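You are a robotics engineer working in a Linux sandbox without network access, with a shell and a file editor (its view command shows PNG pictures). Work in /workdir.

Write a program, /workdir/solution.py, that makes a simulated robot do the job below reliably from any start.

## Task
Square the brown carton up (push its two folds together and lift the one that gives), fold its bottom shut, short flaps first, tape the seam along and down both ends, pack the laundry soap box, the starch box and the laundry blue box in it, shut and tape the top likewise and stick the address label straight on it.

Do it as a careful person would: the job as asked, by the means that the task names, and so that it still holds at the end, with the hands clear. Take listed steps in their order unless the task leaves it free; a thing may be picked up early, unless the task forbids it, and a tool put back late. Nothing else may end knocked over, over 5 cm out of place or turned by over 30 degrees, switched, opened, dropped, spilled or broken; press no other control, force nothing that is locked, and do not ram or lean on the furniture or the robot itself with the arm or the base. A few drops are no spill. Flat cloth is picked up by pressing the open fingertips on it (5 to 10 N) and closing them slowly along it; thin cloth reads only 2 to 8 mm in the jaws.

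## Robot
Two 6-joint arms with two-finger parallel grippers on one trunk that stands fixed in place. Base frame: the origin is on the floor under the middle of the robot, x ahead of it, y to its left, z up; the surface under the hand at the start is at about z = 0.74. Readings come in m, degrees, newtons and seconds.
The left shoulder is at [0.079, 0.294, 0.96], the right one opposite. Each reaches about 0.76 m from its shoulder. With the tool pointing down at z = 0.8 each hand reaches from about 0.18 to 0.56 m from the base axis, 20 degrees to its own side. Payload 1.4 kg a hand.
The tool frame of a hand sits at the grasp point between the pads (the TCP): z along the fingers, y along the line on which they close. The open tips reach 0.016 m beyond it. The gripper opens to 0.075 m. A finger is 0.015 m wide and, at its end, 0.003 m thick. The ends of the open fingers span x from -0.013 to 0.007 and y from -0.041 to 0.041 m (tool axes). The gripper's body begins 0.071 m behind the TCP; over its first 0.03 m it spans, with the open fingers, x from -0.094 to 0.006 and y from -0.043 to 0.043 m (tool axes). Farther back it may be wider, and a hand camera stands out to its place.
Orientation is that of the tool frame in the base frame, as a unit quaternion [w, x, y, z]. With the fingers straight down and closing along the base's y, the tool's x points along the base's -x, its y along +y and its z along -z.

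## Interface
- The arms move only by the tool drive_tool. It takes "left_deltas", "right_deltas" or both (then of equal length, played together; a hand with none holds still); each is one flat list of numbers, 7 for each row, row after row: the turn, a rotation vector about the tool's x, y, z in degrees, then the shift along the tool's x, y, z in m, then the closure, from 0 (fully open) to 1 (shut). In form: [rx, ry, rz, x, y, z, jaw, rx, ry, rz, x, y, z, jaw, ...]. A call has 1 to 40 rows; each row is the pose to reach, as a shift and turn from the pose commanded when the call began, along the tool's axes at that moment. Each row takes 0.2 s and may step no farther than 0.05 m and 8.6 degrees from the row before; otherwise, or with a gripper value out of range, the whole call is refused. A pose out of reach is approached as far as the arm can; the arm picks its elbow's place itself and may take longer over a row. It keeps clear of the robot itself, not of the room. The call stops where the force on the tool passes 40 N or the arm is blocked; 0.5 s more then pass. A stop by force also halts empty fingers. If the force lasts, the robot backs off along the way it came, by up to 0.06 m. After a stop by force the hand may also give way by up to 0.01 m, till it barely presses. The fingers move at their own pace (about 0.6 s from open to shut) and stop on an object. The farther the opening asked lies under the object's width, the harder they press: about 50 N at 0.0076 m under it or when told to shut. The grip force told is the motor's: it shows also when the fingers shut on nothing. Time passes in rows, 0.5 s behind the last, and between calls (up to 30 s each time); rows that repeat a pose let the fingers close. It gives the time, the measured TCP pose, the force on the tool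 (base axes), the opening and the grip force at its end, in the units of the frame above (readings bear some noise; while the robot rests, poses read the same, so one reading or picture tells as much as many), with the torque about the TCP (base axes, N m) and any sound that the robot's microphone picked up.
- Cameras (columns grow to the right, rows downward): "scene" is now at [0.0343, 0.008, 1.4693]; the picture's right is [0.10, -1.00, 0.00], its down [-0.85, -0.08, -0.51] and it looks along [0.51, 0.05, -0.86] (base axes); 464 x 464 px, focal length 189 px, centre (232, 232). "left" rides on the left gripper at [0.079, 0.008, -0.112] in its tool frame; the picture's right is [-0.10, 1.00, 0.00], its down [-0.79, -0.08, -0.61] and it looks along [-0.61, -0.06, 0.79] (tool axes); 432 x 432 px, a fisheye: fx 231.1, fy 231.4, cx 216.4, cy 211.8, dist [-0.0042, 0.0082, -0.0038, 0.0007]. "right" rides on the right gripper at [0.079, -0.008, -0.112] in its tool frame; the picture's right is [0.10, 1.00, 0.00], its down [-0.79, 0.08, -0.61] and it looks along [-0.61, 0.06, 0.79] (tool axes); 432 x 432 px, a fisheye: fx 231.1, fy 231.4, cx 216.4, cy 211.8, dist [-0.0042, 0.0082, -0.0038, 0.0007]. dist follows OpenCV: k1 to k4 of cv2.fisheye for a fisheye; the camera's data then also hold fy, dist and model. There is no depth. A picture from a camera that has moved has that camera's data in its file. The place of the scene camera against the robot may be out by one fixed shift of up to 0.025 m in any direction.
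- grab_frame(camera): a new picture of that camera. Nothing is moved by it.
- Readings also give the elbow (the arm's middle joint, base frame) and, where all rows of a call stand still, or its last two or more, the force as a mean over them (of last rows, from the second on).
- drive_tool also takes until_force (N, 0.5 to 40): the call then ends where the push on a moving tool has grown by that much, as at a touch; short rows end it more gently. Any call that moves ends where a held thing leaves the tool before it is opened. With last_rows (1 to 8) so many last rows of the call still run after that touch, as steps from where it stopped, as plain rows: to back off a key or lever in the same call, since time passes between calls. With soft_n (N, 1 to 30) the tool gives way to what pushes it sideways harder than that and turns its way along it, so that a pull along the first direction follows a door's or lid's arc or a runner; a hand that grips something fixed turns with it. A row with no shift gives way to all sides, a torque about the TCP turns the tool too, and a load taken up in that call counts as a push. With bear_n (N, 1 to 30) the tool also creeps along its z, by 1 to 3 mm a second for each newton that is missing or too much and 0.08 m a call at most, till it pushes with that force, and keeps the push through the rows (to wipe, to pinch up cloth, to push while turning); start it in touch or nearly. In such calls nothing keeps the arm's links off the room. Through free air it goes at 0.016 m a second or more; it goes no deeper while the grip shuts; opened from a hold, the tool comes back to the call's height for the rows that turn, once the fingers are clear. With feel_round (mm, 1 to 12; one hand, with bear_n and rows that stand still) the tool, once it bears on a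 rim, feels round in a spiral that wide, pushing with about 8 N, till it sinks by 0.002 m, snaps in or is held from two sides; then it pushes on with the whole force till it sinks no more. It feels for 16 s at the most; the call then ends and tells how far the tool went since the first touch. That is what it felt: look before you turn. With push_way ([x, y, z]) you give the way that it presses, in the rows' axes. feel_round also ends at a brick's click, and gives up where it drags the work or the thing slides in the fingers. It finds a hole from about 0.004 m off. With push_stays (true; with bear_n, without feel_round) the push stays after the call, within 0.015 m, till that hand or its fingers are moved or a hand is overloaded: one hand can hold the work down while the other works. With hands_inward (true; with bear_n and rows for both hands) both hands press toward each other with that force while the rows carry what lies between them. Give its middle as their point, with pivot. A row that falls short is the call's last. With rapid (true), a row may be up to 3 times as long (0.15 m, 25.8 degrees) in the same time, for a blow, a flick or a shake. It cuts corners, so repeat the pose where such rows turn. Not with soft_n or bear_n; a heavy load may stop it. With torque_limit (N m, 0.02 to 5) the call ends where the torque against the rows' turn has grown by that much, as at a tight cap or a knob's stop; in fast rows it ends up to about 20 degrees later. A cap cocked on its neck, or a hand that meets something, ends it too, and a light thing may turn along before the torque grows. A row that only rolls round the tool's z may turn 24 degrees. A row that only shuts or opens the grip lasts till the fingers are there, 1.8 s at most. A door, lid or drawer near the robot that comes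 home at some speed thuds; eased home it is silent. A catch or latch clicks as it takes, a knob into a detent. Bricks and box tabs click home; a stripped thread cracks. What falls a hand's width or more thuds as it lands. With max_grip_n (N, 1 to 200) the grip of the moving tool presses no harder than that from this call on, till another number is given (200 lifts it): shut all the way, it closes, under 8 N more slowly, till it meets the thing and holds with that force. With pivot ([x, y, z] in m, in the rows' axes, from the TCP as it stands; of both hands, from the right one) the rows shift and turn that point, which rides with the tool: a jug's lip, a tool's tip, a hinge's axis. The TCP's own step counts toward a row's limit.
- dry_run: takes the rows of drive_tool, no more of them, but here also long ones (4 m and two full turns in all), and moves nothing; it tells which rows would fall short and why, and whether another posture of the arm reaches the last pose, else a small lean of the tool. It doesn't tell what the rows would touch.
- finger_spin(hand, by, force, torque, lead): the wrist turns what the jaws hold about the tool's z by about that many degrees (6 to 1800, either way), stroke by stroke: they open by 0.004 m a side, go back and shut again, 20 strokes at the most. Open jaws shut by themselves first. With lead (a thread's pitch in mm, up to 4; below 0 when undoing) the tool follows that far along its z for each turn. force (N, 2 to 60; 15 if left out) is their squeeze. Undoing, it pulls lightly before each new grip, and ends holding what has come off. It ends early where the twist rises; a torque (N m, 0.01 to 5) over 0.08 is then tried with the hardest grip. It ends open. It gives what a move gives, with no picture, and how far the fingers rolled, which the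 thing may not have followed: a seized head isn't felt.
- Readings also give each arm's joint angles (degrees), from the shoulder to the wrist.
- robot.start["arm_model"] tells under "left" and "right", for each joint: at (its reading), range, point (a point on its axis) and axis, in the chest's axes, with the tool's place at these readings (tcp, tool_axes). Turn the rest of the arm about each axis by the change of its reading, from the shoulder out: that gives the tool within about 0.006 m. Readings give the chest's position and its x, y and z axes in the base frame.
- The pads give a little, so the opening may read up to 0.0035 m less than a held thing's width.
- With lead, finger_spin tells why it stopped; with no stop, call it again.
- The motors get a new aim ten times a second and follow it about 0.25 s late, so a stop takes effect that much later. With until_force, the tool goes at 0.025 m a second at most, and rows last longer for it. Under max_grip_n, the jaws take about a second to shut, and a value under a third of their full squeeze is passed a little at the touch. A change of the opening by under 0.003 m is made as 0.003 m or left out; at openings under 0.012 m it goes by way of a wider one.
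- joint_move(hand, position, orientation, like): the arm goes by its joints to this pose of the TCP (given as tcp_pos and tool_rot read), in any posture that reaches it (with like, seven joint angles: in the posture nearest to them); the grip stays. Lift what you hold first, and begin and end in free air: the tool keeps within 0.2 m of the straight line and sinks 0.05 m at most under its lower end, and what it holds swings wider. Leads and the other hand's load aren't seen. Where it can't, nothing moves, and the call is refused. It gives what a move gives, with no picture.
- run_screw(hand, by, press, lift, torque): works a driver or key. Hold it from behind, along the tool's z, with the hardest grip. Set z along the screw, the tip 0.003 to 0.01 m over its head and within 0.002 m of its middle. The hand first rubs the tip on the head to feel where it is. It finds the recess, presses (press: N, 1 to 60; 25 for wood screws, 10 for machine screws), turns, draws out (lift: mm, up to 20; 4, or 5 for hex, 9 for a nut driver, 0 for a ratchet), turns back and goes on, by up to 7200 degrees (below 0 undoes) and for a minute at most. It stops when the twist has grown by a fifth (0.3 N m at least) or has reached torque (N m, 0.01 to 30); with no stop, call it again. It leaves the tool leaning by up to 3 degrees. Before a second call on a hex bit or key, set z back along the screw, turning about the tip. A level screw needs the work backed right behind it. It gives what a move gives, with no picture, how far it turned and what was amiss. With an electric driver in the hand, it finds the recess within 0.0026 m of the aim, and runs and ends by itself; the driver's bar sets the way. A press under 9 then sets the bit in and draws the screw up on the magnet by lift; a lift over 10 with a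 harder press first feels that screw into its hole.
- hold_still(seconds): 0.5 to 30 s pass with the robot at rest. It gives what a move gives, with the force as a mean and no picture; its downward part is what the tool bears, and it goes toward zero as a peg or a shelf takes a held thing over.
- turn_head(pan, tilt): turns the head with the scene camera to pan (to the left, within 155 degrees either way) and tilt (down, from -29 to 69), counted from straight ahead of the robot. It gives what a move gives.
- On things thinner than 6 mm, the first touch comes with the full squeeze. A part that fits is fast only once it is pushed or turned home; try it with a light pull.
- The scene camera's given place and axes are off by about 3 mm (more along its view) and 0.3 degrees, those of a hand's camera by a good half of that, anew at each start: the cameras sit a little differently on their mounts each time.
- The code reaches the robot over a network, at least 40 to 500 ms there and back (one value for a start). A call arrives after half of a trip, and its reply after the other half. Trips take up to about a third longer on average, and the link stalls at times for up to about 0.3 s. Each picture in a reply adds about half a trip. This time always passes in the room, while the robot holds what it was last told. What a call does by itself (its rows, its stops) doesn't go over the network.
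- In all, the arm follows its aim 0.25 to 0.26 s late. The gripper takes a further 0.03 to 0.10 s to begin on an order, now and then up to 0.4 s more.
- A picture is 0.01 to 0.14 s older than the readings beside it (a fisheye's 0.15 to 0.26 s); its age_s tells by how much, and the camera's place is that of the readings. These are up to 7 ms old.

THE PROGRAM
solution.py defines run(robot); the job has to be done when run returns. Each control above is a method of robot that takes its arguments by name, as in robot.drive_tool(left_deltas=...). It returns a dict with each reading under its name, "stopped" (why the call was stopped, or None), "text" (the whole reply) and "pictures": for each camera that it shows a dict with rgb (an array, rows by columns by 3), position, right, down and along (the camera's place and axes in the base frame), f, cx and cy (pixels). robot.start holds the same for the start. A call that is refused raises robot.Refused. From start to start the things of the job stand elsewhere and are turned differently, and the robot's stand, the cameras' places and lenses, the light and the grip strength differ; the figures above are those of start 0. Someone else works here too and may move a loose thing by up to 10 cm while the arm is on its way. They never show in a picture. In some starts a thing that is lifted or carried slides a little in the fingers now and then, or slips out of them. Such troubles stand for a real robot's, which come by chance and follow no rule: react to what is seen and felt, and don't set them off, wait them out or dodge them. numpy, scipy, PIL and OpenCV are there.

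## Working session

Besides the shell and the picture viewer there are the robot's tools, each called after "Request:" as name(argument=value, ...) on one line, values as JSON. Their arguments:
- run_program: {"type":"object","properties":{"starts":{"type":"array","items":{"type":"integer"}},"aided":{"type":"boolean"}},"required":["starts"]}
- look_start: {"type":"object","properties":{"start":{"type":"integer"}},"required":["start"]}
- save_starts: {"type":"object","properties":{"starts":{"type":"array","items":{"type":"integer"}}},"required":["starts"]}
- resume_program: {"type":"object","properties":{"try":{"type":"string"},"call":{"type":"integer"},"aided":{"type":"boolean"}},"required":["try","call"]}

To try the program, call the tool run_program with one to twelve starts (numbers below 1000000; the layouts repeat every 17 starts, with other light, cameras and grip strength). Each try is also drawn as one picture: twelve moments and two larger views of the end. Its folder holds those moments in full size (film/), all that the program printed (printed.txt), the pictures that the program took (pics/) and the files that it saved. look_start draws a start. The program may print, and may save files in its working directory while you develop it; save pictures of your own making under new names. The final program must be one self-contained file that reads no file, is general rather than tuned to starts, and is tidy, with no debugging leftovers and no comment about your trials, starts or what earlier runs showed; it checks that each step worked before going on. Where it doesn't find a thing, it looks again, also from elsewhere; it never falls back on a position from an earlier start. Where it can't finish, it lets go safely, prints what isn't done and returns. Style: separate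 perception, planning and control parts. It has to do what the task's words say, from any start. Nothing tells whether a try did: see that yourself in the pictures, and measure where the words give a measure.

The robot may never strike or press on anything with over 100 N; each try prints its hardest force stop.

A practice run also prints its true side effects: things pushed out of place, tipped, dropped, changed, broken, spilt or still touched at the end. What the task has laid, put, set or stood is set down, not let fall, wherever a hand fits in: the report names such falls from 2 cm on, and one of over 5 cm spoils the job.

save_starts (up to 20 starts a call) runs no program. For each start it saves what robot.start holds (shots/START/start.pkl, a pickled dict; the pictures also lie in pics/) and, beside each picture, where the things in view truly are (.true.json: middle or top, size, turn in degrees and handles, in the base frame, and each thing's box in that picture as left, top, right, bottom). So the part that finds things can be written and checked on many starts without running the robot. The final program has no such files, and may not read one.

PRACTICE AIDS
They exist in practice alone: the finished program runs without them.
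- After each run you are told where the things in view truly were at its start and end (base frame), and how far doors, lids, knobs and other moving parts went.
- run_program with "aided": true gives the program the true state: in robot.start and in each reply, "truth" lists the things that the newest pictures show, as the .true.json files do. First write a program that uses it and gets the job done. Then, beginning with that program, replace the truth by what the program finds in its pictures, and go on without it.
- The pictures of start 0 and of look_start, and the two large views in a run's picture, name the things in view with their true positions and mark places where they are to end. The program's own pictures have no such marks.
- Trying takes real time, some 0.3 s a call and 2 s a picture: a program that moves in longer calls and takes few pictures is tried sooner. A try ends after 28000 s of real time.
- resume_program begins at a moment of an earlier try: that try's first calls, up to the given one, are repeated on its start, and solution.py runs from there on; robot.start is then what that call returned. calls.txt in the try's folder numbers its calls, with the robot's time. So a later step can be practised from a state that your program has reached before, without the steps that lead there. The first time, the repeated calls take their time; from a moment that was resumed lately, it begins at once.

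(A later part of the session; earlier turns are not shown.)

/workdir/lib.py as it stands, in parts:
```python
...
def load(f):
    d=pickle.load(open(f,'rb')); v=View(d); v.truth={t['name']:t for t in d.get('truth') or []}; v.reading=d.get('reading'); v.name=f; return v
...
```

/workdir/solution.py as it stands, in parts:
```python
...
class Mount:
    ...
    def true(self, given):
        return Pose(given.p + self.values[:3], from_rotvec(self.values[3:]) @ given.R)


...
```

```bash
cd /workdir; grep -n "def \|^class " solution.py | sed -n 1,400p | awk -F: '{printf "%s:%s; ", $1, $2}' | sed 's/    def /./g; s/def //g' | cut -c1-12000
```

```text
32:vec(*values); 36:norm(v); 40:unit(v); 44:cross(a, b); 48:sin(degrees); 52:cos(degrees); 56:tan(degrees); 60:atan2(y, x); 64:wrap(degrees, period=360.0); 68:heading(degrees); 72:yaw_of(v); 76:from_rotvec(degrees); 80:rotvec(R); 85:rot(axis, degrees); 89:frame(z, x); 96:class Pose; 99:.__init__(self, p=np.zeros(3), R=np.eye(3)); 103:.__mul__(self, other); 106:.__call__(self, points); 113:.inv(self); 116:.shifted(self, d); 119:.backed(self, distance); 122:.turned(self, R, about=None); 126:.toward(self, other, t); 129:.gap(self, other); 134:nudge(values); 139:pointing(azimuth, tilt, roll=0.0); 144:tool_at(point, R, spot); 162:hand_balls(opening); 175:carried(pose, balls); 179:class Arm; 185:.__init__(self, name); 194:.set(self, values); 201:._solve(self, pose); 219:._links(self, joints); 223:    .lean(degrees); 236:.solve(self, pose); 242:.margin(self, *poses); 245:.eased(self, pose); 255:.at(self, joints); 259:.joints_read(self, reading); 262:.reading_at(self, joints); 266:.joints(self); 270:.pose(self); 273:.give(self, joints, loads); 282:.balls(self, joints, on_tool); 292:.body(self); 310:class Block; 313:.__init__(self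, pose, size, colour=DARK); 316:.corners(self); 319:.moved(self, pose); 323:cover(blocks); 330:disc(middle, radius, height, colour, count); 335:class Solids; 338:.__init__(self, blocks); 344:.gap(self, balls); 350:.cast(self, origin, rays); 363:class Thing; 368:.__init__(self, name, parts, height, symmetry=180, hull=None, weight=0.0); 376:.set(self, values); 379:.put(self, pose, holder=None); 386:.local(self); 390:.pose(self); 393:.parts(self); 396:.blocks(self, pose=None); 401:.hull(self, pose=None); 406:.balls(self); 409:.resting(self, place, R, lift=0.0); 414:.lying(self, way); 419:class Packet(Thing); 424:.__init__(self, name, size, colour); 429:.lying(self, way); 444:class TapeGun(Thing); 453:.__init__(self); 459:.parts(self); 462:.lying(self, way); 467:label_feeder(); 471:leaflet(); 485:class Carton(Thing); 492:.__init__(self); 498:.lying(self, way); 507:.upper_end(self); 512:.square(self); 516:.slot(end, wall); 519:.angle(self, end, wall); 522:.wall(self, wall); 530:.middle(self); 533:.hinge(self, end, wall); 538:.flap(self, end, wall, angle); 542:.parts(self); 551:.blocks_but(self, end, *walls); 561:ramp(x, low, high); 565:tints_of(rgb); 571:table_tints(tints, usual=None); 581:colour_shares(rgb, usual); 597:class View; 600:.__init__(self, picture, usual=None); 610:._bent(self, angle); 613:.project(self, points); 620:.rays(self, pixels); 626:.on_level(self, pixels, z); 630:.shows(self, pixels); 634:.hidden(self, points, balls); 643:sample(image, pixels); 652:class Outline; 655:.__init__(self, view, things, balls); 675:    .beside(offset); 695:.world(solids, block, local); 698:.points(self, blocks); 701:.candidates(self, view, reach, count=5); 722:match_edges(outline, where, quality, slopes, start, tries); 745:class Mount; 750:.__init__(self); 753:.set(self, values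); 756:.true(self, given); 760:class Belief; 763:.__init__(self, unknowns); 769:.slots_of(self, unknown); 772:.loosen(self, unknown, spread, first=0); 776:.renew(self, unknown, spread, first=0); 781:.spread(self, unknown); 784:.snapshot(self); 787:.restore(self, snapshot); 791:._values(self); 794:._set(self, values); 798:._slopes(self, view, outline, carrier, camera); 814:.update(self, view, carrier, camera, things, balls); 840:find_table(view); 852:over(table, points, margin=0.0); 856:paint(view, blocks); 864:search(view, thing, colour, table, covered); 891:taped_share(view, seam, side); 893:.yellowness(across); 901:white_patch(view, plane, size); 918:class Scene; 921:.__init__(self, start); 939:.read(self, reply); 945:.things(self); 948:.held_by(self, arm); 951:.put(self, thing, pose, doubt); 956:.lay(self, thing, way, pose); 962:.hold(self, thing, arm); 968:.empty_feeder(self); 971:.expect(self, slot, angle, doubt); 976:.reshape(self, angle, doubt); 982:.bodies(self); 985:.camera(self, view, arm); 988:.learn(self, view, arm, things); 991:.absorb(self, view, arm=None); 1010:.pick(self, view, arm, thing, guesses); 1012:    .support(guess); 1025:.imagine(self, pose, angles, square=90); 1035:.discover(self, view, arm, wanted, fallen); 1061:.reconsider(self, view, arm, thing); 1076:.note_contents(self, view, arm); 1093:class Failed(Exception); 1096:.__init__(self, why, thing=None); 1110:class Room; 1113:.__init__(self, blocks, balls=None); 1118:.of(cls, scene, arm, without=(), balls=None); 1127:.gap(self, balls); 1134:joint_line(a, b, step=4.0); 1138:find_way(starts, goals, gap_at); 1145:.clear(a, b); 1150:.shortened(way); 1178:escapes(arm, pose); 1188:lack(have, wanted); 1192:ranked(cost, *values); 1197:around(middle, step, count, cost); 1201:choose(arm, build, room, near=None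, hand=SHUT_HAND, best=NO_CHOICE, **ranges); 1233:need(choice, what); 1239:body_at(arm, poses, hand=SHUT_HAND); 1248:tip_on(point, R); 1259:plan_squaring(scene); 1266:.finger(arm, along, shift, fore, lean, turn, high_lean); 1267:    .axes(outward, turn); 1270:    .foremost(R); 1275:    .at(angle, out=0.0, up=0.0); 1290:.place_cost(shift); 1316:squaring_cost(scene); 1323:plan_dragging(scene, thing, point, shifts); 1325:.build(shift, azimuth, tilt); 1336:plan_flat_dragging(scene); 1349:standing(place, yaw, end); 1354:swept_cost(scene, poses); 1359:pinch(skew, camera, along, height); 1364:upper_wall(carton); 1371:plan_turn(scene, end, goal); 1377:.build(way, camera, skew, bend, ease); 1383:    .entry(reach=height); 1407:plan_sliding(scene, end, goal); 1411:.build(wall, skew, camera); 1412:    .at(share); 1425:crease_moment(wall, angle); 1435:plan_stroke(scene, end, wall); 1439:.build(side, along, roll); 1440:    .at(angle); 1458:plan_flap_pinch(scene, end, wall, blocks, lasts); 1463:.build(skew, last); 1464:    .at(angle); 1474:plan_holding(scene, end, wall, balls); 1478:.build(lean, inset, turn); 1479:    .at(height); 1493:plan_press(scene, end, wall, balls); 1497:.build(along, turn, lean); 1498:    .at(angle, up=0.0); 1510:long_walls(carton); 1515:plan_long_flaps(scene, end); 1525:seam_of(carton, end); 1531:within_span(carton, end); 1536:plan_pincer(scene, end); 1540:.build(tilt, along); 1541:    .at(progress, up=0.0); 1559:plan_touch(scene, arm, balls, **ranges); 1561:.build(point, azimuth, tilt, roll); 1569:plan_view(scene, arms, target, azimuth, elevation, distance); 1571:.build(arm, azimuth, elevation, distance, roll, aside); 1585:gun_at(seam, x, z, lean); 1594:handle_grip(turn, tilt, along=-0.055); 1602:gun_sweep(scene, end, keys); 1608:plan_anchor(scene, end); 1619:plan_squeeze(scene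); 1638:        .build(inward, dip, camera, outward=arm.side * left, ahead=ahead, spot=spot + arm.side * (span / 2 + CARD) * left, way=way); 1642:            .at(index, out=0.0); 1661:leaning(grip, lean); 1666:box_grip(box, turn, tilt); 1671:box_width(box, turn); 1675:box_turns(box); 1682:plan_packing(scene, box, pose); 1687:.inside(); 1690:.build(turn, tilt, lean, splay, swing); 1708:plan_carry(scene, box, start, goal, cost, best); 1710:.build(flip, turn, tilt, lean); 1722:free_spots(scene, box); 1731:plan_clearing(scene, box); 1739:plan_handing_on(scene, box); 1754:table_margin(scene, points); 1762:plan_label(scene); 1770:.build(side, yaw, tilt, camera); 1784:plan_label_press(scene, place, balls); 1800:gun_grip(gun, turn, tilt); 1806:grip_cost(scene, thing, pose, arms, grips); 1808:.build(grip); 1817:plan_freeing(scene, thing); 1837:plan_gun_move(scene, goal); 1839:.build(goal, tilt, turn, lean); 1848:gun_rests(scene); 1866:plan_gun_flip(scene); 1871:.lifting(grip, start, inward); 1876:.laying(grip, goal); 1888:plan_gun_tipping(scene); 1892:.build(azimuth, tilt); 1902:work_costs(scene, pose, end); 1922:plan_work_place(scene, end, plan_getting_there); 1958:class Hands; 1961:.__init__(self, robot, scene); 1969:.call(self, name, **arguments); 1979:.picture(self, arm=None); 1983:.look(self, arm=None); 1986:.wait(self, seconds); 1989:.play(self, rows, **options); 2020:.command(self, arm, stop); 2028:.follow(self, paths, speed=0.08, spin=30.0, **options); 2042:.move(self, arm, *stops, **options); 2045:.touch(self, arm, pose); 2049:.grip(self, arm, opening, force=FULL_GRIP); 2052:.lag(self, arm); 2056:.rest(self, arm); 2059:.relax(self, arm); 2066:.anchor(self, arm); 2073:.settle(self, poses, tolerance=0.0015); 2087:.travel(self, arm, pose, opening=None); 2094:.fly(self, arm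, pose, opening); 2101:    .gap_at(joints); 2143:class Job; 2144:.__init__(self, robot); 2151:.park(self, *arms); 2157:.close_view(self, arms, target, azimuth, elevation, distance); 2164:.look_inside(self); 2168:.survey(self, wanted, fallen=False, spared=()); 2191:.sight(self, thing, arm=None, doubt=0.005, least=0.45); 2202:.get_clear(self, arm, leaving); 2213:.let_go(self, arm); 2231:.recover(self, doubted); 2259:.attempt(self, step); 2275:.take(self, arm, thing, grip, width, force); 2293:.lower(self, thing, pose, clearance); 2304:.set_down(self, thing, pose); 2311:.feel_table(self, poses, level); 2313:    .height(pose); 2324:.pinch_flap(self, arm); 2330:.take_flap(self, arm, pinching); 2340:.drag(self, thing, choice); 2354:.free(self, thing); 2364:.move_gun(self, goals); 2372:.tip_gun_over(self); 2384:.turn_gun_over(self); 2402:.find_things(self); 2405:.make_room(self); 2412:.ready_gun(self); 2417:.square(self); 2428:    .stop(arm, angle, force, up=0.0, down=0.0); 2437:    .push(*stages); 2442:    .open_up(); 2461:    .bend(angle, down); 2488:.stand_up(self, end); 2517:.centre(self, end, leeway=(0.035, 12)); 2535:.fold_short(self, end, wall); 2554:.bend_flap(self, at, end, wall, angles, down); 2565:.fold_long(self, end); 2573:    .pressed(angle); 2622:.press_seam(self, end); 2636:.roll(self, end, way, fix, last_x=-math.inf); 2660:.hold_down(self, end); 2668:.lay_tape(self, end); 2700:.tape(self, end); 2721:.lay_over(self); 2734:    .held(arm, index); 2745:.carry(self, box, choice); 2750:.pack(self, box); 2761:    .at(t); 2782:.label_has_left(self, view, arm); 2790:.peel_label(self); 2796:    .taking(*shift); 2812:.label_place(self); 2815:.lay_label(self); 2820:    .laying(*shift); 2836:.press_label(self); 2852:.put_gun_back(self); 2857:.steps(self); 2858:    .shutting(end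, name); 2869:.give_up(self); 2879:run(robot); 
```

```bash
cd /workdir; ls shots/10 shots/10/pics; python3 - <<'E'
import json,glob
for f in sorted(glob.glob('shots/10/pics/*.true.json')):
    d=json.load(open(f)); print(f); print(json.dumps(d)[:1800])
E
sed -n 1845,1866p solution.py; sed -n 2395,2416p solution.py; sed -n 2845,2890p solution.py
```

```text
shots/10:
pics
start.pkl

shots/10/pics:
000_left.json
000_left.png
000_left.true.json
000_right.json
000_right.png
000_right.true.json
000_scene.json
000_scene.png
000_scene.true.json
shots/10/pics/000_left.true.json
{"time_s": 0.0, "things": [{"name": "brown carton", "centre": [0.333, 0.02, 0.742], "size": [0.2, 0.096, 0.004], "yaw": -66.0, "tilt": 0, "foot_top_z": [0.74, 0.743], "box": [69, 128, 113, 181]}, {"name": "laundry soap box", "centre": [0.253, 0.214, 0.755], "size": [0.085, 0.048, 0.03], "yaw": -147.0, "tilt": 0, "foot_top_z": [0.74, 0.77], "box": [101, 87, 174, 159]}, {"name": "brown carton inside", "top": [0.294, 0.003, 0.813], "size": [0.188, 0.128], "yaw": -66.0}, {"name": "starch box", "centre": [0.361, 0.224, 0.758], "size": [0.075, 0.046, 0.036], "yaw": -14.0, "tilt": 0, "foot_top_z": [0.74, 0.776], "box": [143, 160, 178, 214]}, {"name": "laundry blue box", "centre": [0.283, 0.36, 0.757], "size": [0.06, 0.042, 0.034], "yaw": -176.0, "tilt": 0, "foot_top_z": [0.74, 0.774], "box": [224, 104, 262, 155]}, {"name": "address label", "centre": [0.483, 0.223, 0.815], "size": [0.076, 0.114, 0.0], "yaw": -53.0, "tilt": 0, "foot_top_z": [0.814, 0.816], "box": [165, 242, 211, 291]}, {"name": "brown carton left bottom flap", "centre": [0.247, 0.015, 0.748], "handles": [[0.232, -0.017, 0.749]], "moves": "turns", "axis": [0.41, -0.91, 0.03], "pivot": [0.28, 0.029, 0.748], "now": 0.0, "shut_open": [90.0, 0.0], "box":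 [13, 100, 79, 183]}, {"name": "brown carton front bottom flap", "centre": [0.256, -0.015, 0.742], "handles": [[0.218, 0.004, 0.742]], "moves": "turns", "axis": [-0.41, 0.91, 0.0], "pivot": [0.289, 0.0, 0.742], "now": 0.0, "shut_open": [90.0, 0.0], "box": [12, 97, 79, 182]}, {"name": "brown carton left wall", "centre": [0.32, 0.047, 0.748], "moves": "turns", "axis": [-0.91, -0.41, 0.0], "pivot": [0.349, -0.016, 0.749], "now": 2.0, "shut_open": [90.0, 0.0], "box": [34, 131, 110, 213]}, {"name": "brown carton left top flap", "centre": [0.393, 0.08, 0.748], "handles": [[
shots/10/pics/000_right.true.json
{"time_s": 0.0, "things": [{"name": "brown carton", "centre": [0.333, 0.02, 0.742], "size": [0.2, 0.096, 0.004], "yaw": -66.0, "tilt": 0, "foot_top_z": [0.74, 0.743]}, {"name": "laundry soap box", "centre": [0.253, 0.214, 0.755], "size": [0.085, 0.048, 0.03], "yaw": -147.0, "tilt": 0, "foot_top_z": [0.74, 0.77], "box": [330, 85, 378, 158]}, {"name": "brown carton inside", "top": [0.294, 0.003, 0.813], "size": [0.188, 0.128], "yaw": -66.0}, {"name": "starch box", "centre": [0.361, 0.224, 0.758], "size": [0.075, 0.046, 0.036], "yaw": -14.0, "tilt": 0, "foot_top_z": [0.74, 0.776], "box": [315, 153, 367, 208]}, {"name": "laundry blue box", "centre": [0.283, 0.36, 0.757], "size": [0.06, 0.042, 0.034], "yaw": -176.0, "tilt": 0, "foot_top_z": [0.74, 0.774], "box": [389, 133, 430, 178]}, {"name": "address label", "centre": [0.483, 0.223, 0.815], "size": [0.076, 0.114, 0.0], "yaw": -53.0, "tilt": 0, "foot_top_z": [0.814, 0.816], "box": [320, 229, 350, 267]}, {"name": "brown carton left bottom flap", "centre": [0.247, 0.015, 0.748], "handles": [[0.232, -0.017, 0.749]], "moves": "turns", "axis": [0.41, -0.91, 0.03], "pivot": [0.28, 0.029, 0.748], "now": 0.0, "shut_open": [90.0, 0.0],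 "box": [166, 55, 282, 135]}, {"name": "brown carton front bottom flap", "centre": [0.256, -0.015, 0.742], "handles": [[0.218, 0.004, 0.742]], "moves": "turns", "axis": [-0.41, 0.91, 0.0], "pivot": [0.289, 0.0, 0.742], "now": 0.0, "shut_open": [90.0, 0.0], "box": [130, 52, 272, 133]}, {"name": "brown carton left wall", "centre": [0.32, 0.047, 0.748], "moves": "turns", "axis": [-0.91, -0.41, 0.0], "pivot": [0.349, -0.016, 0.749], "now": 2.0, "shut_open": [90.0, 0.0], "box": [187, 101, 295, 183]}, {"name": "brown carton left top flap", "centre": [0.393, 0.08, 0.748], "handles": [[0.418, 0.092, 0.748]], "
shots/10/pics/000_scene.true.json
{"time_s": 0.0, "things": [{"name": "brown carton", "centre": [0.333, 0.02, 0.742], "size": [0.2, 0.096, 0.004], "yaw": -66.0, "tilt": 0, "foot_top_z": [0.74, 0.743]}, {"name": "laundry soap box", "centre": [0.253, 0.214, 0.755], "size": [0.085, 0.048, 0.03], "yaw": -147.0, "tilt": 0, "foot_top_z": [0.74, 0.77], "box": [197, 247, 214, 273]}, {"name": "brown carton inside", "top": [0.294, 0.003, 0.813], "size": [0.188, 0.128], "yaw": -66.0}, {"name": "starch box", "centre": [0.361, 0.224, 0.758], "size": [0.075, 0.046, 0.036], "yaw": -14.0, "tilt": 0, "foot_top_z": [0.74, 0.776], "box": [203, 223, 223, 246]}, {"name": "laundry blue box", "centre": [0.283, 0.36, 0.757], "size": [0.06, 0.042, 0.034], "yaw": -176.0, "tilt": 0, "foot_top_z": [0.74, 0.774], "box": [165, 232, 182, 251]}, {"name": "address label", "centre": [0.483, 0.223, 0.815], "size": [0.076, 0.114, 0.0], "yaw": -53.0, "tilt": 0, "foot_top_z": [0.814, 0.816], "box": [211, 190, 237, 217]}, {"name": "brown carton left bottom flap", "centre": [0.247, 0.015, 0.748], "handles": [[0.232, -0.017, 0.749]], "moves": "turns", "axis": [0.41, -0.91, 0.03], "pivot": [0.28, 0.029, 0.748], "now":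 0.0, "shut_open": [90.0, 0.0], "box": [236, 269, 276, 291]}, {"name": "brown carton front bottom flap", "centre": [0.256, -0.015, 0.742], "handles": [[0.218, 0.004, 0.742]], "moves": "turns", "axis": [-0.41, 0.91, 0.0], "pivot": [0.289, 0.0, 0.742], "now": 0.0, "shut_open": [90.0, 0.0], "box": [237, 276, 292, 292]}, {"name": "brown carton left wall", "centre": [0.32, 0.047, 0.748], "moves": "turns", "axis": [-0.91, -0.41, 0.0], "pivot": [0.349, -0.016, 0.749], "now": 2.0, "shut_open": [90.0, 0.0], "box": [233, 246, 271, 272]}, {"name": "brown carton left top flap", "centre": [0.393, 0.08, 0.748], "handles": [[0.418, 0.092, 0.748]]
                       tilt=ranked(0.5, 15, 25, 5, 35, -5, 45, -15), lean=around(0, 14, 2, 8.0)), "move the tape gun")


def gun_rests(scene):
    """Ranked poses, clear of the work, from which the gun can be taken with the taping grip."""
    room, rests = Room.of(scene, None, (scene.gun, scene.table)), []
    for x, y, yaw in product(np.arange(0.26, 0.58, 0.04), np.arange(-0.74, -0.44, 0.04), range(-180, 180, 15)):
        rest = Pose((x, y, TABLE_Z + scene.gun.height), rot(Z, yaw))
        margin = scene.right.margin(rest * TAPING_GRIP, (rest * TAPING_GRIP).backed(0.07))
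        if margin > 5 and table_margin(scene, scene.gun.hull(rest)[1].corners()) > 0.04:
            balls = cover(scene.gun.hull(rest))
            apart = np.linalg.norm(balls[:, :2] - WORK_PLACE, axis=1).min()
            cost = 14 * lack(margin, 15) + 20 * lack(room.gap(balls), 0.09) + 20 * lack(apart - 0.25, 0.1)
            cost += 20 * max(0, norm(rest.p[:2] - scene.right.mount[:2]) - 0.42)
            rests.append((cost + 5 * norm(rest.p - scene.gun.pose.p) + abs(wrap(yaw - yaw_of(scene.gun.pose.x))) / 100, rest))
    return rests


Flip = namedtuple("Flip", "start grip high new_grip goal")


def plan_gun_flip(scene):
        gun.way, gun.rest = gun.UPRIGHT, flip.goal
        scene.belief.renew(gun, 2 * GRIPPED)
        self.sight(gun, right)
        self.set_down(gun, flip.goal)

    # ---- The steps ----

    def find_things(self):
        self.survey(list(self.scene.marks))

    def make_room(self):
        for box in self.scene.boxes:
            if norm(box.pose.p[:2] - WORK_PLACE) < ELBOW_ROOM:
                self.free(box)
                self.carry(box, plan_clearing(self.scene, box))
        self.ready_gun()

    def ready_gun(self):
        """The gun goes to a place beside the work, turned so that it can be taken the right way round for taping."""
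        self.move_gun(gun_rests(self.scene))
        self.gun_rest = self.scene.gun.pose

        view, _ = self.close_view([right], self.label_place().p, 200, 80, 0.26)
        scene.absorb(view, right)
        area, skew = white_patch(view, seam_of(scene.carton, TOP), (LENGTH, WIDTH))
        print(f"The label covers {area / LABEL_AREA:.0%} of its size on the carton and is {abs(skew):.1f} degrees off straight.")
        if area < 0.8 * LABEL_AREA or abs(skew) > 8:
            raise Failed("the label doesn't lie flat and straight on the carton")

    def put_gun_back(self):
        if self.scene.gun.home:
            self.move_gun([(0, self.scene.gun.home)])
        self.park(*self.scene.arms)

    def steps(self):
        def shutting(end, name):
            return [*((f"fold a short flap of the {name}", partial(self.fold_short, end, wall)) for wall in SHORT_WALLS),
                    (f"fold the long flaps of the {name}", partial(self.fold_long, end)), (f"tape the {name}", partial(self.tape, end))]

        return [("find the things", self.find_things), ("make room for the work", self.make_room), ("square the carton up", self.square),
                ("stand the carton bottom up", partial(self.stand_up, BOTTOM)), *shutting(BOTTOM, "bottom"),
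                ("lay the carton over", self.lay_over), ("stand the carton top up", partial(self.stand_up, TOP)),
                *((f"pack the {box.name}", partial(self.pack, box)) for box in self.scene.boxes), *shutting(TOP, "top"),
                ("take the label", self.peel_label), ("stick the label on", self.lay_label), ("press the label down", self.press_label),
                ("put the tape gun back", self.put_gun_back)]

    def give_up(self):
        """Lets go of everything, puts the tape gun back if that can be done, and takes the hands away."""
        freeing = [partial(self.let_go, arm) for arm in self.scene.arms]
        for action in (*freeing, partial(self.attempt, self.put_gun_back), *freeing):
            try:
                action()
            except Exception as failure:
                print(f"While clearing up: {failure}")


def run(robot):
    job = Job(robot)
    steps = job.steps()
    for index, (name, step) in enumerate(steps):
        try:
            job.attempt(step)
        except Exception as failure:
            print(f"Could not {name}: {failure}.")
            job.give_up()
            print("Not done: " + "; ".join(name for name, _ in steps[index:]) + ".")
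            return
    print("The carton is packed, taped and labelled.")
```

```bash
cd /workdir; python3 - <<'E'
import json,glob
for n in range(44,56):
    l=n%17
    seen={}
    for f in sorted(glob.glob(f'shots/{l}/pics/*.true.json')):
        d=json.load(open(f))
        for t in d['things']:
            if 'gun' in t['name'] and 'centre' in t: seen[t['name']]=(t['centre'],t.get('yaw'))
    print(n,l,seen)
E
```

```text
44 10 {}
45 11 {}
46 12 {'blue tape gun': ([0.488, -0.553, 0.769], 5.0)}
47 13 {}
48 14 {'blue tape gun': ([0.438, -0.503, 0.769], 5.0)}
49 15 {}
50 16 {}
51 0 {}
52 1 {'blue tape gun': ([0.488, -0.453, 0.769], 5.0)}
53 2 {}
54 3 {'blue tape gun': ([0.438, -0.503, 0.769], 5.0)}
55 4 {}
```

View /workdir/runs/103_start49/film.png

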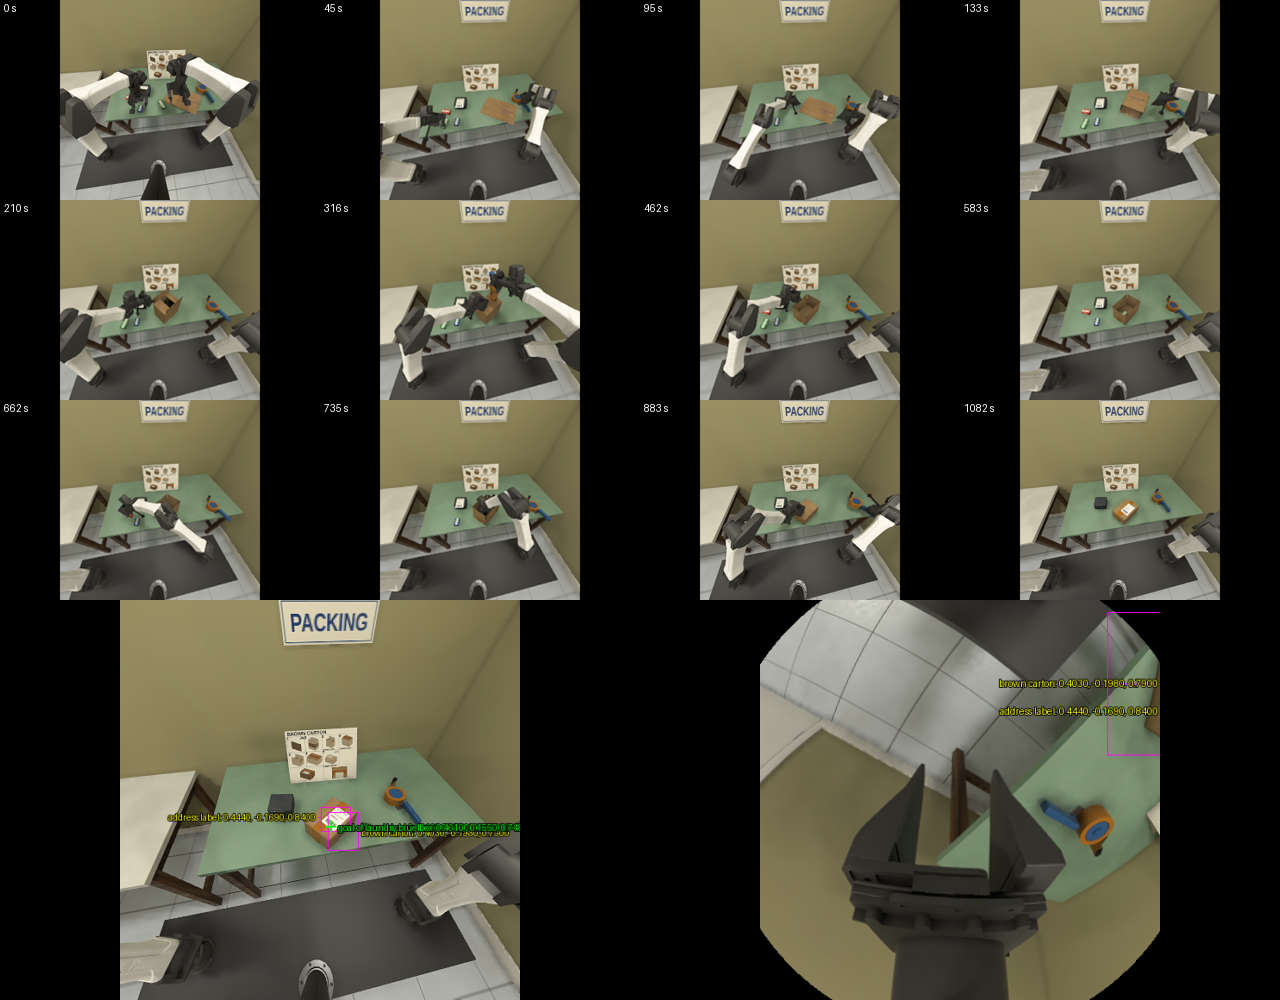

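```bash
cd /workdir; sed -n 2636,2745p solution.py; cat pm.py; ls runs/103_start44/pics | grep png | wc -l; ls runs/103_start44/pics | grep png | tail -30 | tr '\n' ' '
```

```text
    def roll(self, end, way, fix, last_x=-math.inf):
        """Takes the gun's roller along a way, at most till it has passed `last_x`; tells whether the tape has been cut.

        `fix` is the shift that keeps the roller on that way where it doesn't press.
        """
        scene, hands, gun = self.scene, self.hands, self.scene.gun
        for x, z, lean, *push in way:
            seam, force = seam_of(scene.carton, end), vec(push[0], 0, push[1])
            pose = gun_at(seam, x, z, lean).shifted(seam.R @ fix)
            with suppress(Failed):
                hands.move(scene.right, Stop(pose * gun.local.inv(), loads=[(seam.R @ force, pose(ROLLER))]), speed=0.04, spin=20)
            if scene.right.opening < 0.012:
                raise Failed("the tape gun has slipped out of the hand", gun)
            if "snap" in hands.heard:
                return True
            scene.belief.loosen(gun, 0.15 * GRIPPED)
            hands.look(scene.right)
            error = vec(x, 0, z) - seam_of(scene.carton, end).inv()(gun.pose(ROLLER))
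            free = (np.abs(force) < 2.5) | (X * error * force > 0)
            fix[:] = np.clip(fix + 0.6 * error * free, -0.02, 0.02)
            if x - error[0] < last_x:
                break
        return False

    def hold_down(self, end):
        """The left hand goes from the seam to beside it."""
        hands, left = self.hands, self.scene.left
        hands.move(left, left.pose.shifted(0.03 * Z), left.pose.shifted(0.03 * Z).backed(0.04))
        anchor = plan_anchor(self.scene, end).plan
        hands.travel(left, anchor.shifted(0.03 * Z), 0)
        hands.move(left, anchor, Stop(anchor, loads=[(-14 * Z, anchor(TIP))]), speed=0.04)

    def lay_tape(self, end):
        scene, hands, carton, gun = self.scene, self.hands, self.scene.carton, self.scene.gun
        left, right = scene.arms
        if min(carton.angle(end, wall) for wall in LONG_WALLS) < 55:
            self.centre(end)
        if not within_span(carton, end):
            self.fold_long(end)
        if min(carton.angle(end, wall) for wall in LONG_WALLS) < 55 and plan_anchor(scene, end).cost > 22:
            self.centre(end, (0.015, 2))
        if not gun.found or grip_cost(scene, gun, gun.pose, [right], [(0, TAPING_GRIP)]) > 12:
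            self.ready_gun()
        self.take(right, gun, TAPING_GRIP, HANDLE.size[1], FULL_GRIP)
        self.press_seam(end)
        hands.travel(right, gun_at(seam_of(carton, end), *GUN_KEYS[0]).shifted(0.02 * seam_of(carton, end).x) * gun.local.inv())
        self.sight(gun, right)
        fix = np.zeros(3)
        self.roll(end, TAPE_ON, fix)
        try:
            self.hold_down(end)
        except Failed:
            self.let_go(left)
        cut = self.roll(end, TAPE_ALONG, fix, OVER_EDGE)
        fix[::2] = -0.003, max(fix[2], 0.005)
        if not (cut or self.roll(end, TAPE_DOWN + TAPE_CUT, fix)):
            raise Failed("the tape has not been cut")
        carton.taped.add(end)
        away = gun.pose.shifted(-0.03 * seam_of(carton, end).x)
        hands.move(right, away * gun.local.inv())
        hands.move(left, left.pose.shifted(0.018 * Z))
        self.park(left)
        self.set_down(gun, self.gun_rest)

    def tape(self, end):
        scene, carton = self.scene, self.scene.carton
        if end not in carton.taped:
            self.lay_tape(end)
        for wall in LONG_WALLS:
            scene.expect(carton.slot(end, wall), 87, 10)
        self.sight(carton, None, 0.01)
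        if min(carton.angle(end, wall) for wall in LONG_WALLS) < 75:
            carton.taped.remove(end)
            raise Failed("the tape doesn't hold the flaps")
        for wall in range(4):
            scene.expect(carton.slot(end, wall), 90, 0.3)
        for arm in scene.arms:
            seam = seam_of(carton, end)
            view, _ = self.close_view([arm], seam(vec(-arm.side * LENGTH / 2, 0, -0.02)), yaw_of(-arm.side * seam.x), 35, 0.2)
            scene.absorb(view, arm)
            if taped_share(view, seam_of(carton, end), -arm.side) < 0.5:
                carton.taped.remove(end)
                raise Failed("the tape doesn't go down an end")
        self.park(*scene.arms)

    def lay_over(self):
        """Lays the carton with its taped bottom up on a side."""
        scene, hands, carton = self.scene, self.hands, self.scene.carton
        if carton.upper_end() != BOTTOM:
            return
        way, choices = plan_squeeze(scene)
        at = {choice.arm: choice.plan for choice in choices}
        for arm in scene.arms:
            hands.travel(arm, at[arm](0, 0.03), 0)
            self.sight(carton, arm, 0.008)
        way[0], last = carton.pose, len(way) - 1
        hands.settle({arm: at[arm](0, 0.012) for arm in at}, 0.002)

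        def held(arm, index):
            tip = at[arm](index)(TIP)
            return Stop(at[arm](index), loads=[(9 * unit(at[arm](index, -0.01)(TIP) - tip) + 0.4 * Z, tip)])

        hands.follow({arm: [at[arm](0), held(arm, 0)] for arm in at}, speed=0.04)
        hands.follow({arm: [held(arm, index) for index in range(1, last + 1)] for arm in at}, speed=0.06, spin=20)
        hands.follow({arm: [at[arm](last), at[arm](last, 0.03)] for arm in at}, speed=0.05)
        scene.put(carton, way[last], 0.012)
        self.park(*scene.arms)
        self.sight(carton)

    def carry(self, box, choice):
#!/usr/bin/env python3
"""pm.py RUN n[:x,y,w] ...: montage of a clean run's pics (by index in pics/)"""
import sys,glob,os,cv2,numpy as np
d=glob.glob(f'/workdir/runs/{sys.argv[1]}')[0]; S=int(os.environ.get('S',320)); C=int(os.environ.get('C',4)); ims=[]
for a in sys.argv[2:]:
    n,_,c=a.partition(':'); f=glob.glob(f'{d}/pics/{int(n):03d}_*.png')[0]; im=cv2.imread(f)
    if c: x,y,w=map(int,c.split(',')); im=im[y:y+w,x:x+w]
    im=cv2.resize(im,(S,S),interpolation=cv2.INTER_AREA if im.shape[0]>S else cv2.INTER_CUBIC); cv2.putText(im,os.path.basename(f)[:-4],(3,16),0,0.55,(0,0,255),2); ims.append(im)
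while len(ims)%C: ims.append(ims[0]*0)
cv2.imwrite('/workdir/v/m.png',np.vstack([np.hstack(ims[i:i+C]) for i in range(0,len(ims),C)]))
174
510_right.png 512_right.png 518_right.png 520_right.png 522_right.png 524_right.png 526_right.png 528_right.png 530_right.png 532_right.png 534_right.png 536_right.png 538_right.png 540_right.png 542_right.png 550_right.png 555_right.png 556_scene.png 559_left.png 562_right.png 565_left.png 567_left.png 572_left.png 574_left.png 587_right.png 589_right.png 591_right.png 596_right.png 598_right.png 603_right.png 
```

```bash
cd /workdir; cat > chk.py <<'E'
#!/usr/bin/env python3
"""chk.py RUNPREFIX n...: tape ends (bottom l/r, top l/r) and label for each start"""
import sys,glob,os,cv2,numpy as np
rows=[]; S=int(os.environ.get('S',300))
for n in sys.argv[2:]:
    d=f'runs/{sys.argv[1]}_start{n}'
    fs=sorted(glob.glob(d+'/pics/*.png'),key=lambda f:int(os.path.basename(f).split('_')[0]))
    kinds=[os.path.basename(f)[:-4].split('_')[1] for f in fs]
    picks=[];run=0;armed=False
    for i,k in enumerate(kinds):
        if k=='right':
            run+=1
            if run>=12: armed=True
        else: run=0
        if armed and kinds[i:i+3]==['scene','left','right']:
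            picks+= [i+1,i+2]; armed=False
    last=max(i for i,k in enumerate(kinds) if k=='right')
    # the label picture is the one before the gun is put back
    print(n,[os.path.basename(fs[i]) for i in picks],[os.path.basename(f)[:-4] for f in fs[-7:]])
    ims=[]
    for i in (picks[:2]+picks[-2:]):
        im=cv2.imread(fs[i])[60:360,66:366]
        im=cv2.resize(im,(S,S),interpolation=cv2.INTER_CUBIC); cv2.putText(im,f'{n} '+os.path.basename(fs[i])[:-4],(3,16),0,0.55,(0,0,255),2); ims.append(im)
    rows.append(np.hstack(ims))
cv2.imwrite('v/m.png',np.vstack(rows))
E
python3 chk.py 103 44 45 46 47
```

```text
44 ['241_left.png', '244_right.png', '559_left.png', '562_right.png'] ['574_left', '587_right', '589_right', '591_right', '596_right', '598_right', '603_right']
45 ['251_left.png', '254_right.png', '561_left.png', '564_right.png'] ['575_left', '588_right', '590_right', '592_right', '597_right', '599_right', '605_right']
46 ['238_left.png', '241_right.png', '529_left.png', '532_right.png'] ['544_left', '558_right', '560_right', '562_right', '567_right', '570_right', '575_right']
47 ['263_left.png', '266_right.png', '564_left.png', '567_right.png'] ['579_left', '594_right', '596_right', '598_right', '603_right', '605_right', '611_right']
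```

View /workdir/v/m.png

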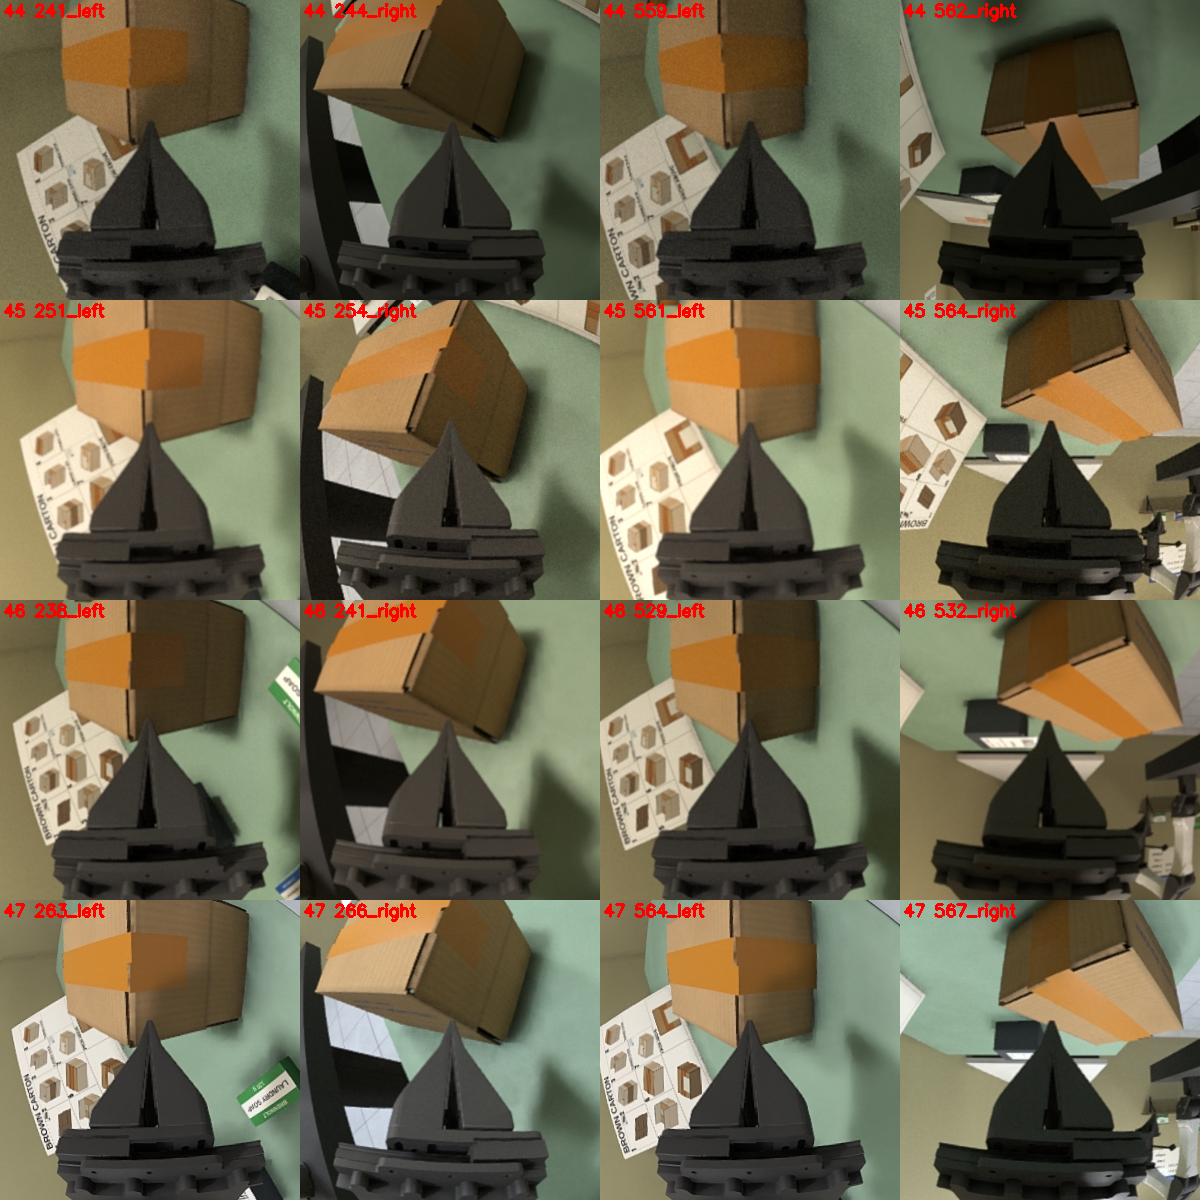

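```bash
cd /workdir; python3 chk.py 103 48 49 50 51; cp v/m.png v/m1.png; python3 chk.py 103 52 53 54 55; cp v/m.png v/m2.png
```

```text
48 ['251_left.png', '256_right.png', '547_left.png', '550_right.png'] ['566_left', '579_right', '581_right', '583_right', '588_right', '590_right', '595_right']
49 ['269_left.png', '272_right.png', '601_left.png', '604_right.png'] ['615_left', '628_right', '630_right', '632_right', '636_right', '638_right', '645_right']
50 ['277_left.png', '280_right.png', '588_left.png', '592_right.png'] ['606_left', '620_right', '622_right', '624_right', '631_right', '633_right', '638_right']
51 ['236_left.png', '239_right.png', '535_left.png', '538_right.png'] ['550_left', '565_right', '567_right', '569_right', '574_right', '576_right', '582_right']
52 ['263_left.png', '266_right.png', '561_left.png', '564_right.png'] ['578_left', '591_right', '593_right', '595_right', '600_right', '603_right', '609_right']
53 ['275_left.png', '278_right.png', '576_left.png', '579_right.png'] ['593_left', '606_right', '608_right', '610_right', '615_right', '619_right', '624_right']
54 ['275_left.png', '278_right.png', '610_left.png', '613_right.png'] ['626_left', '641_right', '643_right', '645_right', '650_right', '652_right', '657_right']
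55 ['261_left.png', '264_right.png', '543_left.png', '546_right.png'] ['559_left', '572_right', '574_right', '576_right', '581_right', '583_right', '590_right']
```

View /workdir/v/m1.png

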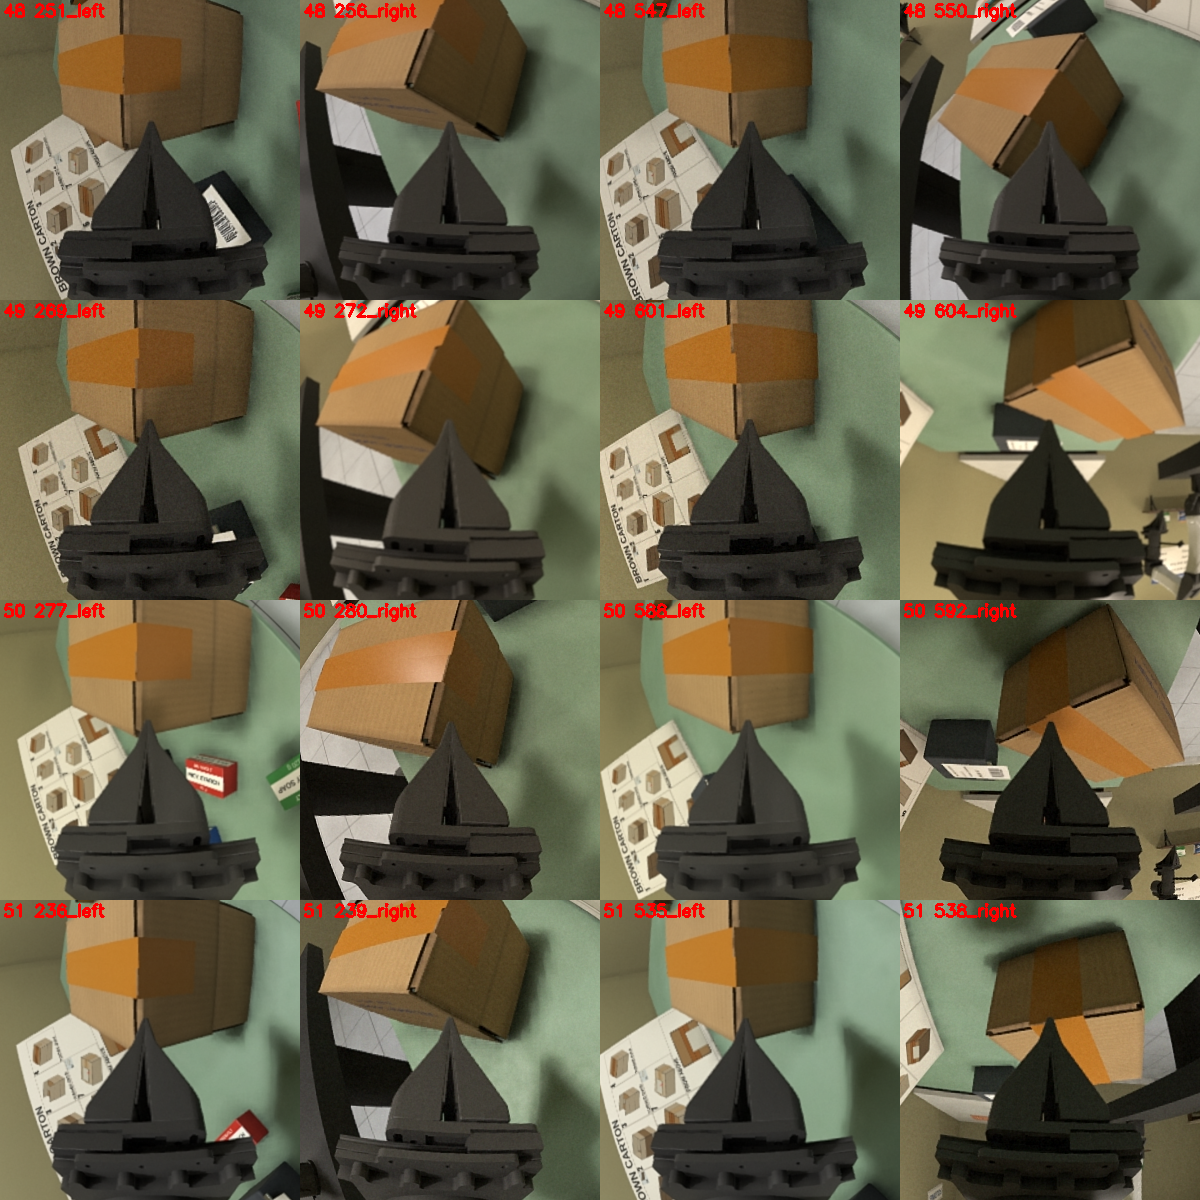

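View /workdir/v/m2.png

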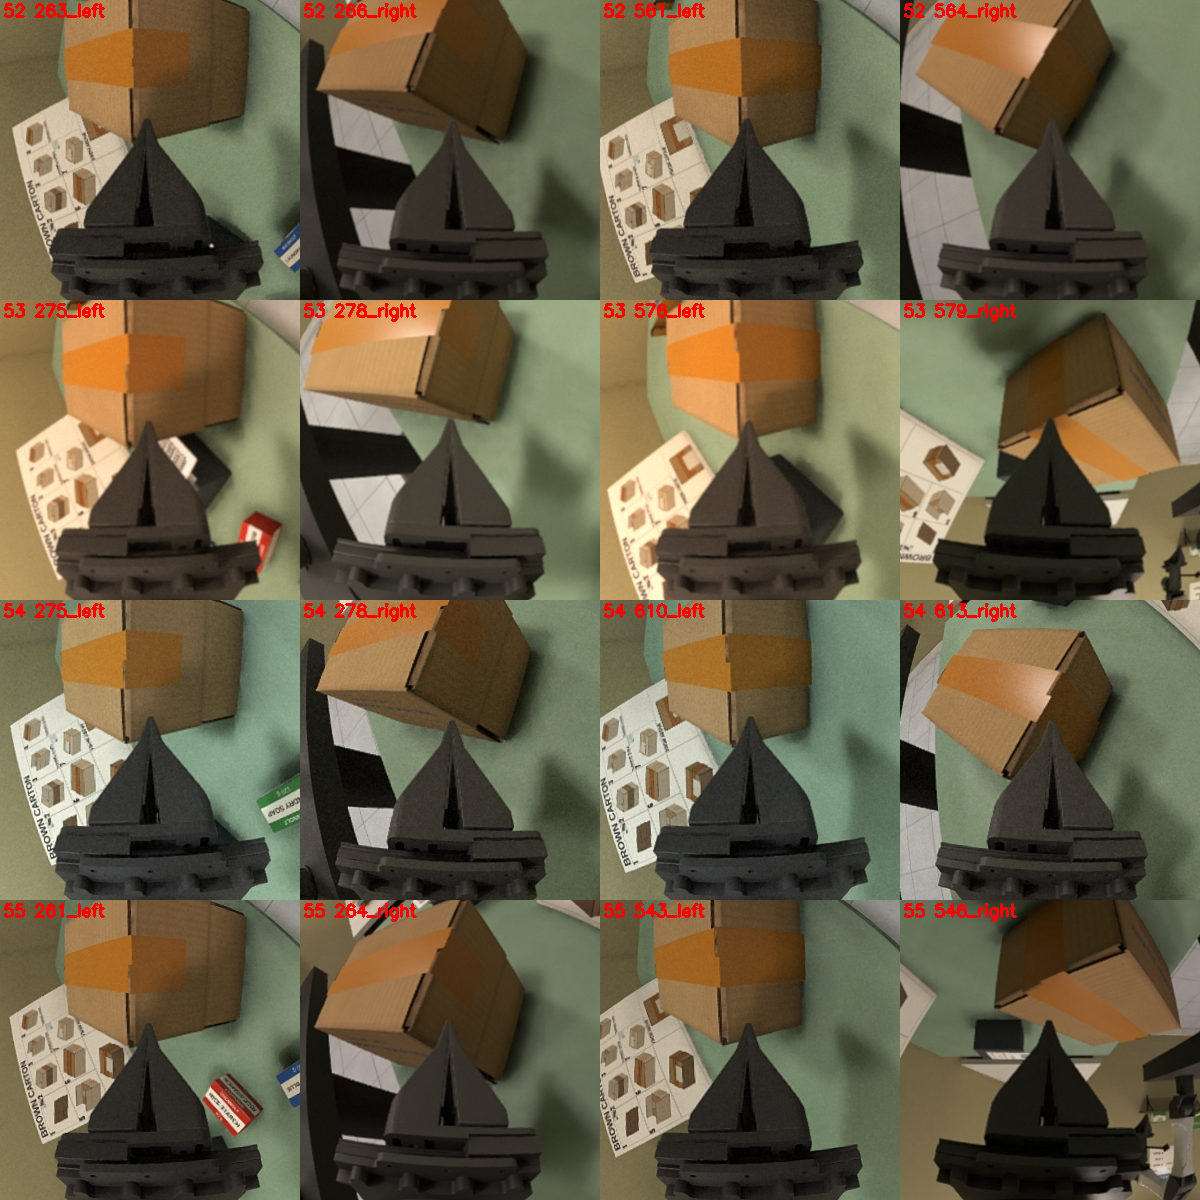

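```bash
cd /workdir; cat > chk2.py <<'E'
#!/usr/bin/env python3
"""chk2.py RUNPREFIX n...: picture with most of three colours inside (last before top flaps) and label close-up"""
import sys,glob,os,cv2,numpy as np,json
S=int(os.environ.get('S',300)); ins=[]; lab=[]
for n in sys.argv[2:]:
    d=f'runs/{sys.argv[1]}_start{n}'
    fs=sorted(glob.glob(d+'/pics/*.png'),key=lambda f:int(os.path.basename(f).split('_')[0]))
    best=(-1,None)
    for f in fs[len(fs)//2:]:
        if 'scene' in f: continue
        im=cv2.imread(f); h=cv2.cvtColor(im,cv2.COLOR_BGR2HSV).astype(int)
        c=h[70:300,100:340]
        red=(((c[...,0]<6)|(c[...,0]>172))&(c[...,1]>150)&(c[...,2]>30)).sum()
        blue=((c[...,0]>98)&(c[...,0]<125)&(c[...,1]>130)&(c[...,2]>30)).sum()
        green=((c[...,0]>48)&(c[...,0]<85)&(c[...,1]>150)&(c[...,2]>25)).sum()
        brown=((c[...,0]>9)&(c[...,0]<24)&(c[...,1]>80)).mean()
        s=min(red,blue,green)
        if s>15 and brown>0.3: best=(s,f)
    f=best[1] or fs[0]
    im=cv2.resize(cv2.imread(f)[40:340,66:366],(S,S)); cv2.putText(im,f'{n} '+os.path.basename(f)[:-4],(3,16),0,0.55,(0,0,255),2); ins.append(im)
    f=fs[-3] if False else None
    best=(-1,None)
    for g in fs[-6:]:
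        im=cv2.imread(g); h=cv2.cvtColor(im,cv2.COLOR_BGR2HSV).astype(int)[100:260,140:290]
        w=((h[...,1]<70)&(h[...,2]>140)).mean()*((h[...,0]>9)&(h[...,0]<24)&(h[...,1]>90)).mean()
        if w>best[0]: best=(w,g)
    f=best[1]
    im=cv2.resize(cv2.imread(f)[40:340,66:366],(S,S)); cv2.putText(im,f'{n} '+os.path.basename(f)[:-4],(3,16),0,0.55,(0,0,255),2); lab.append(im)
for name,ims in (('in',ins),('lab',lab)):
    while len(ims)%4: ims.append(ims[0]*0)
    cv2.imwrite(f'v/{name}.png',np.vstack([np.hstack(ims[i:i+4]) for i in range(0,len(ims),4)]))
E
python3 chk2.py 103 44 45 46 47 48 49 50 51 52 53 54 55
```

```text
(no output)
```

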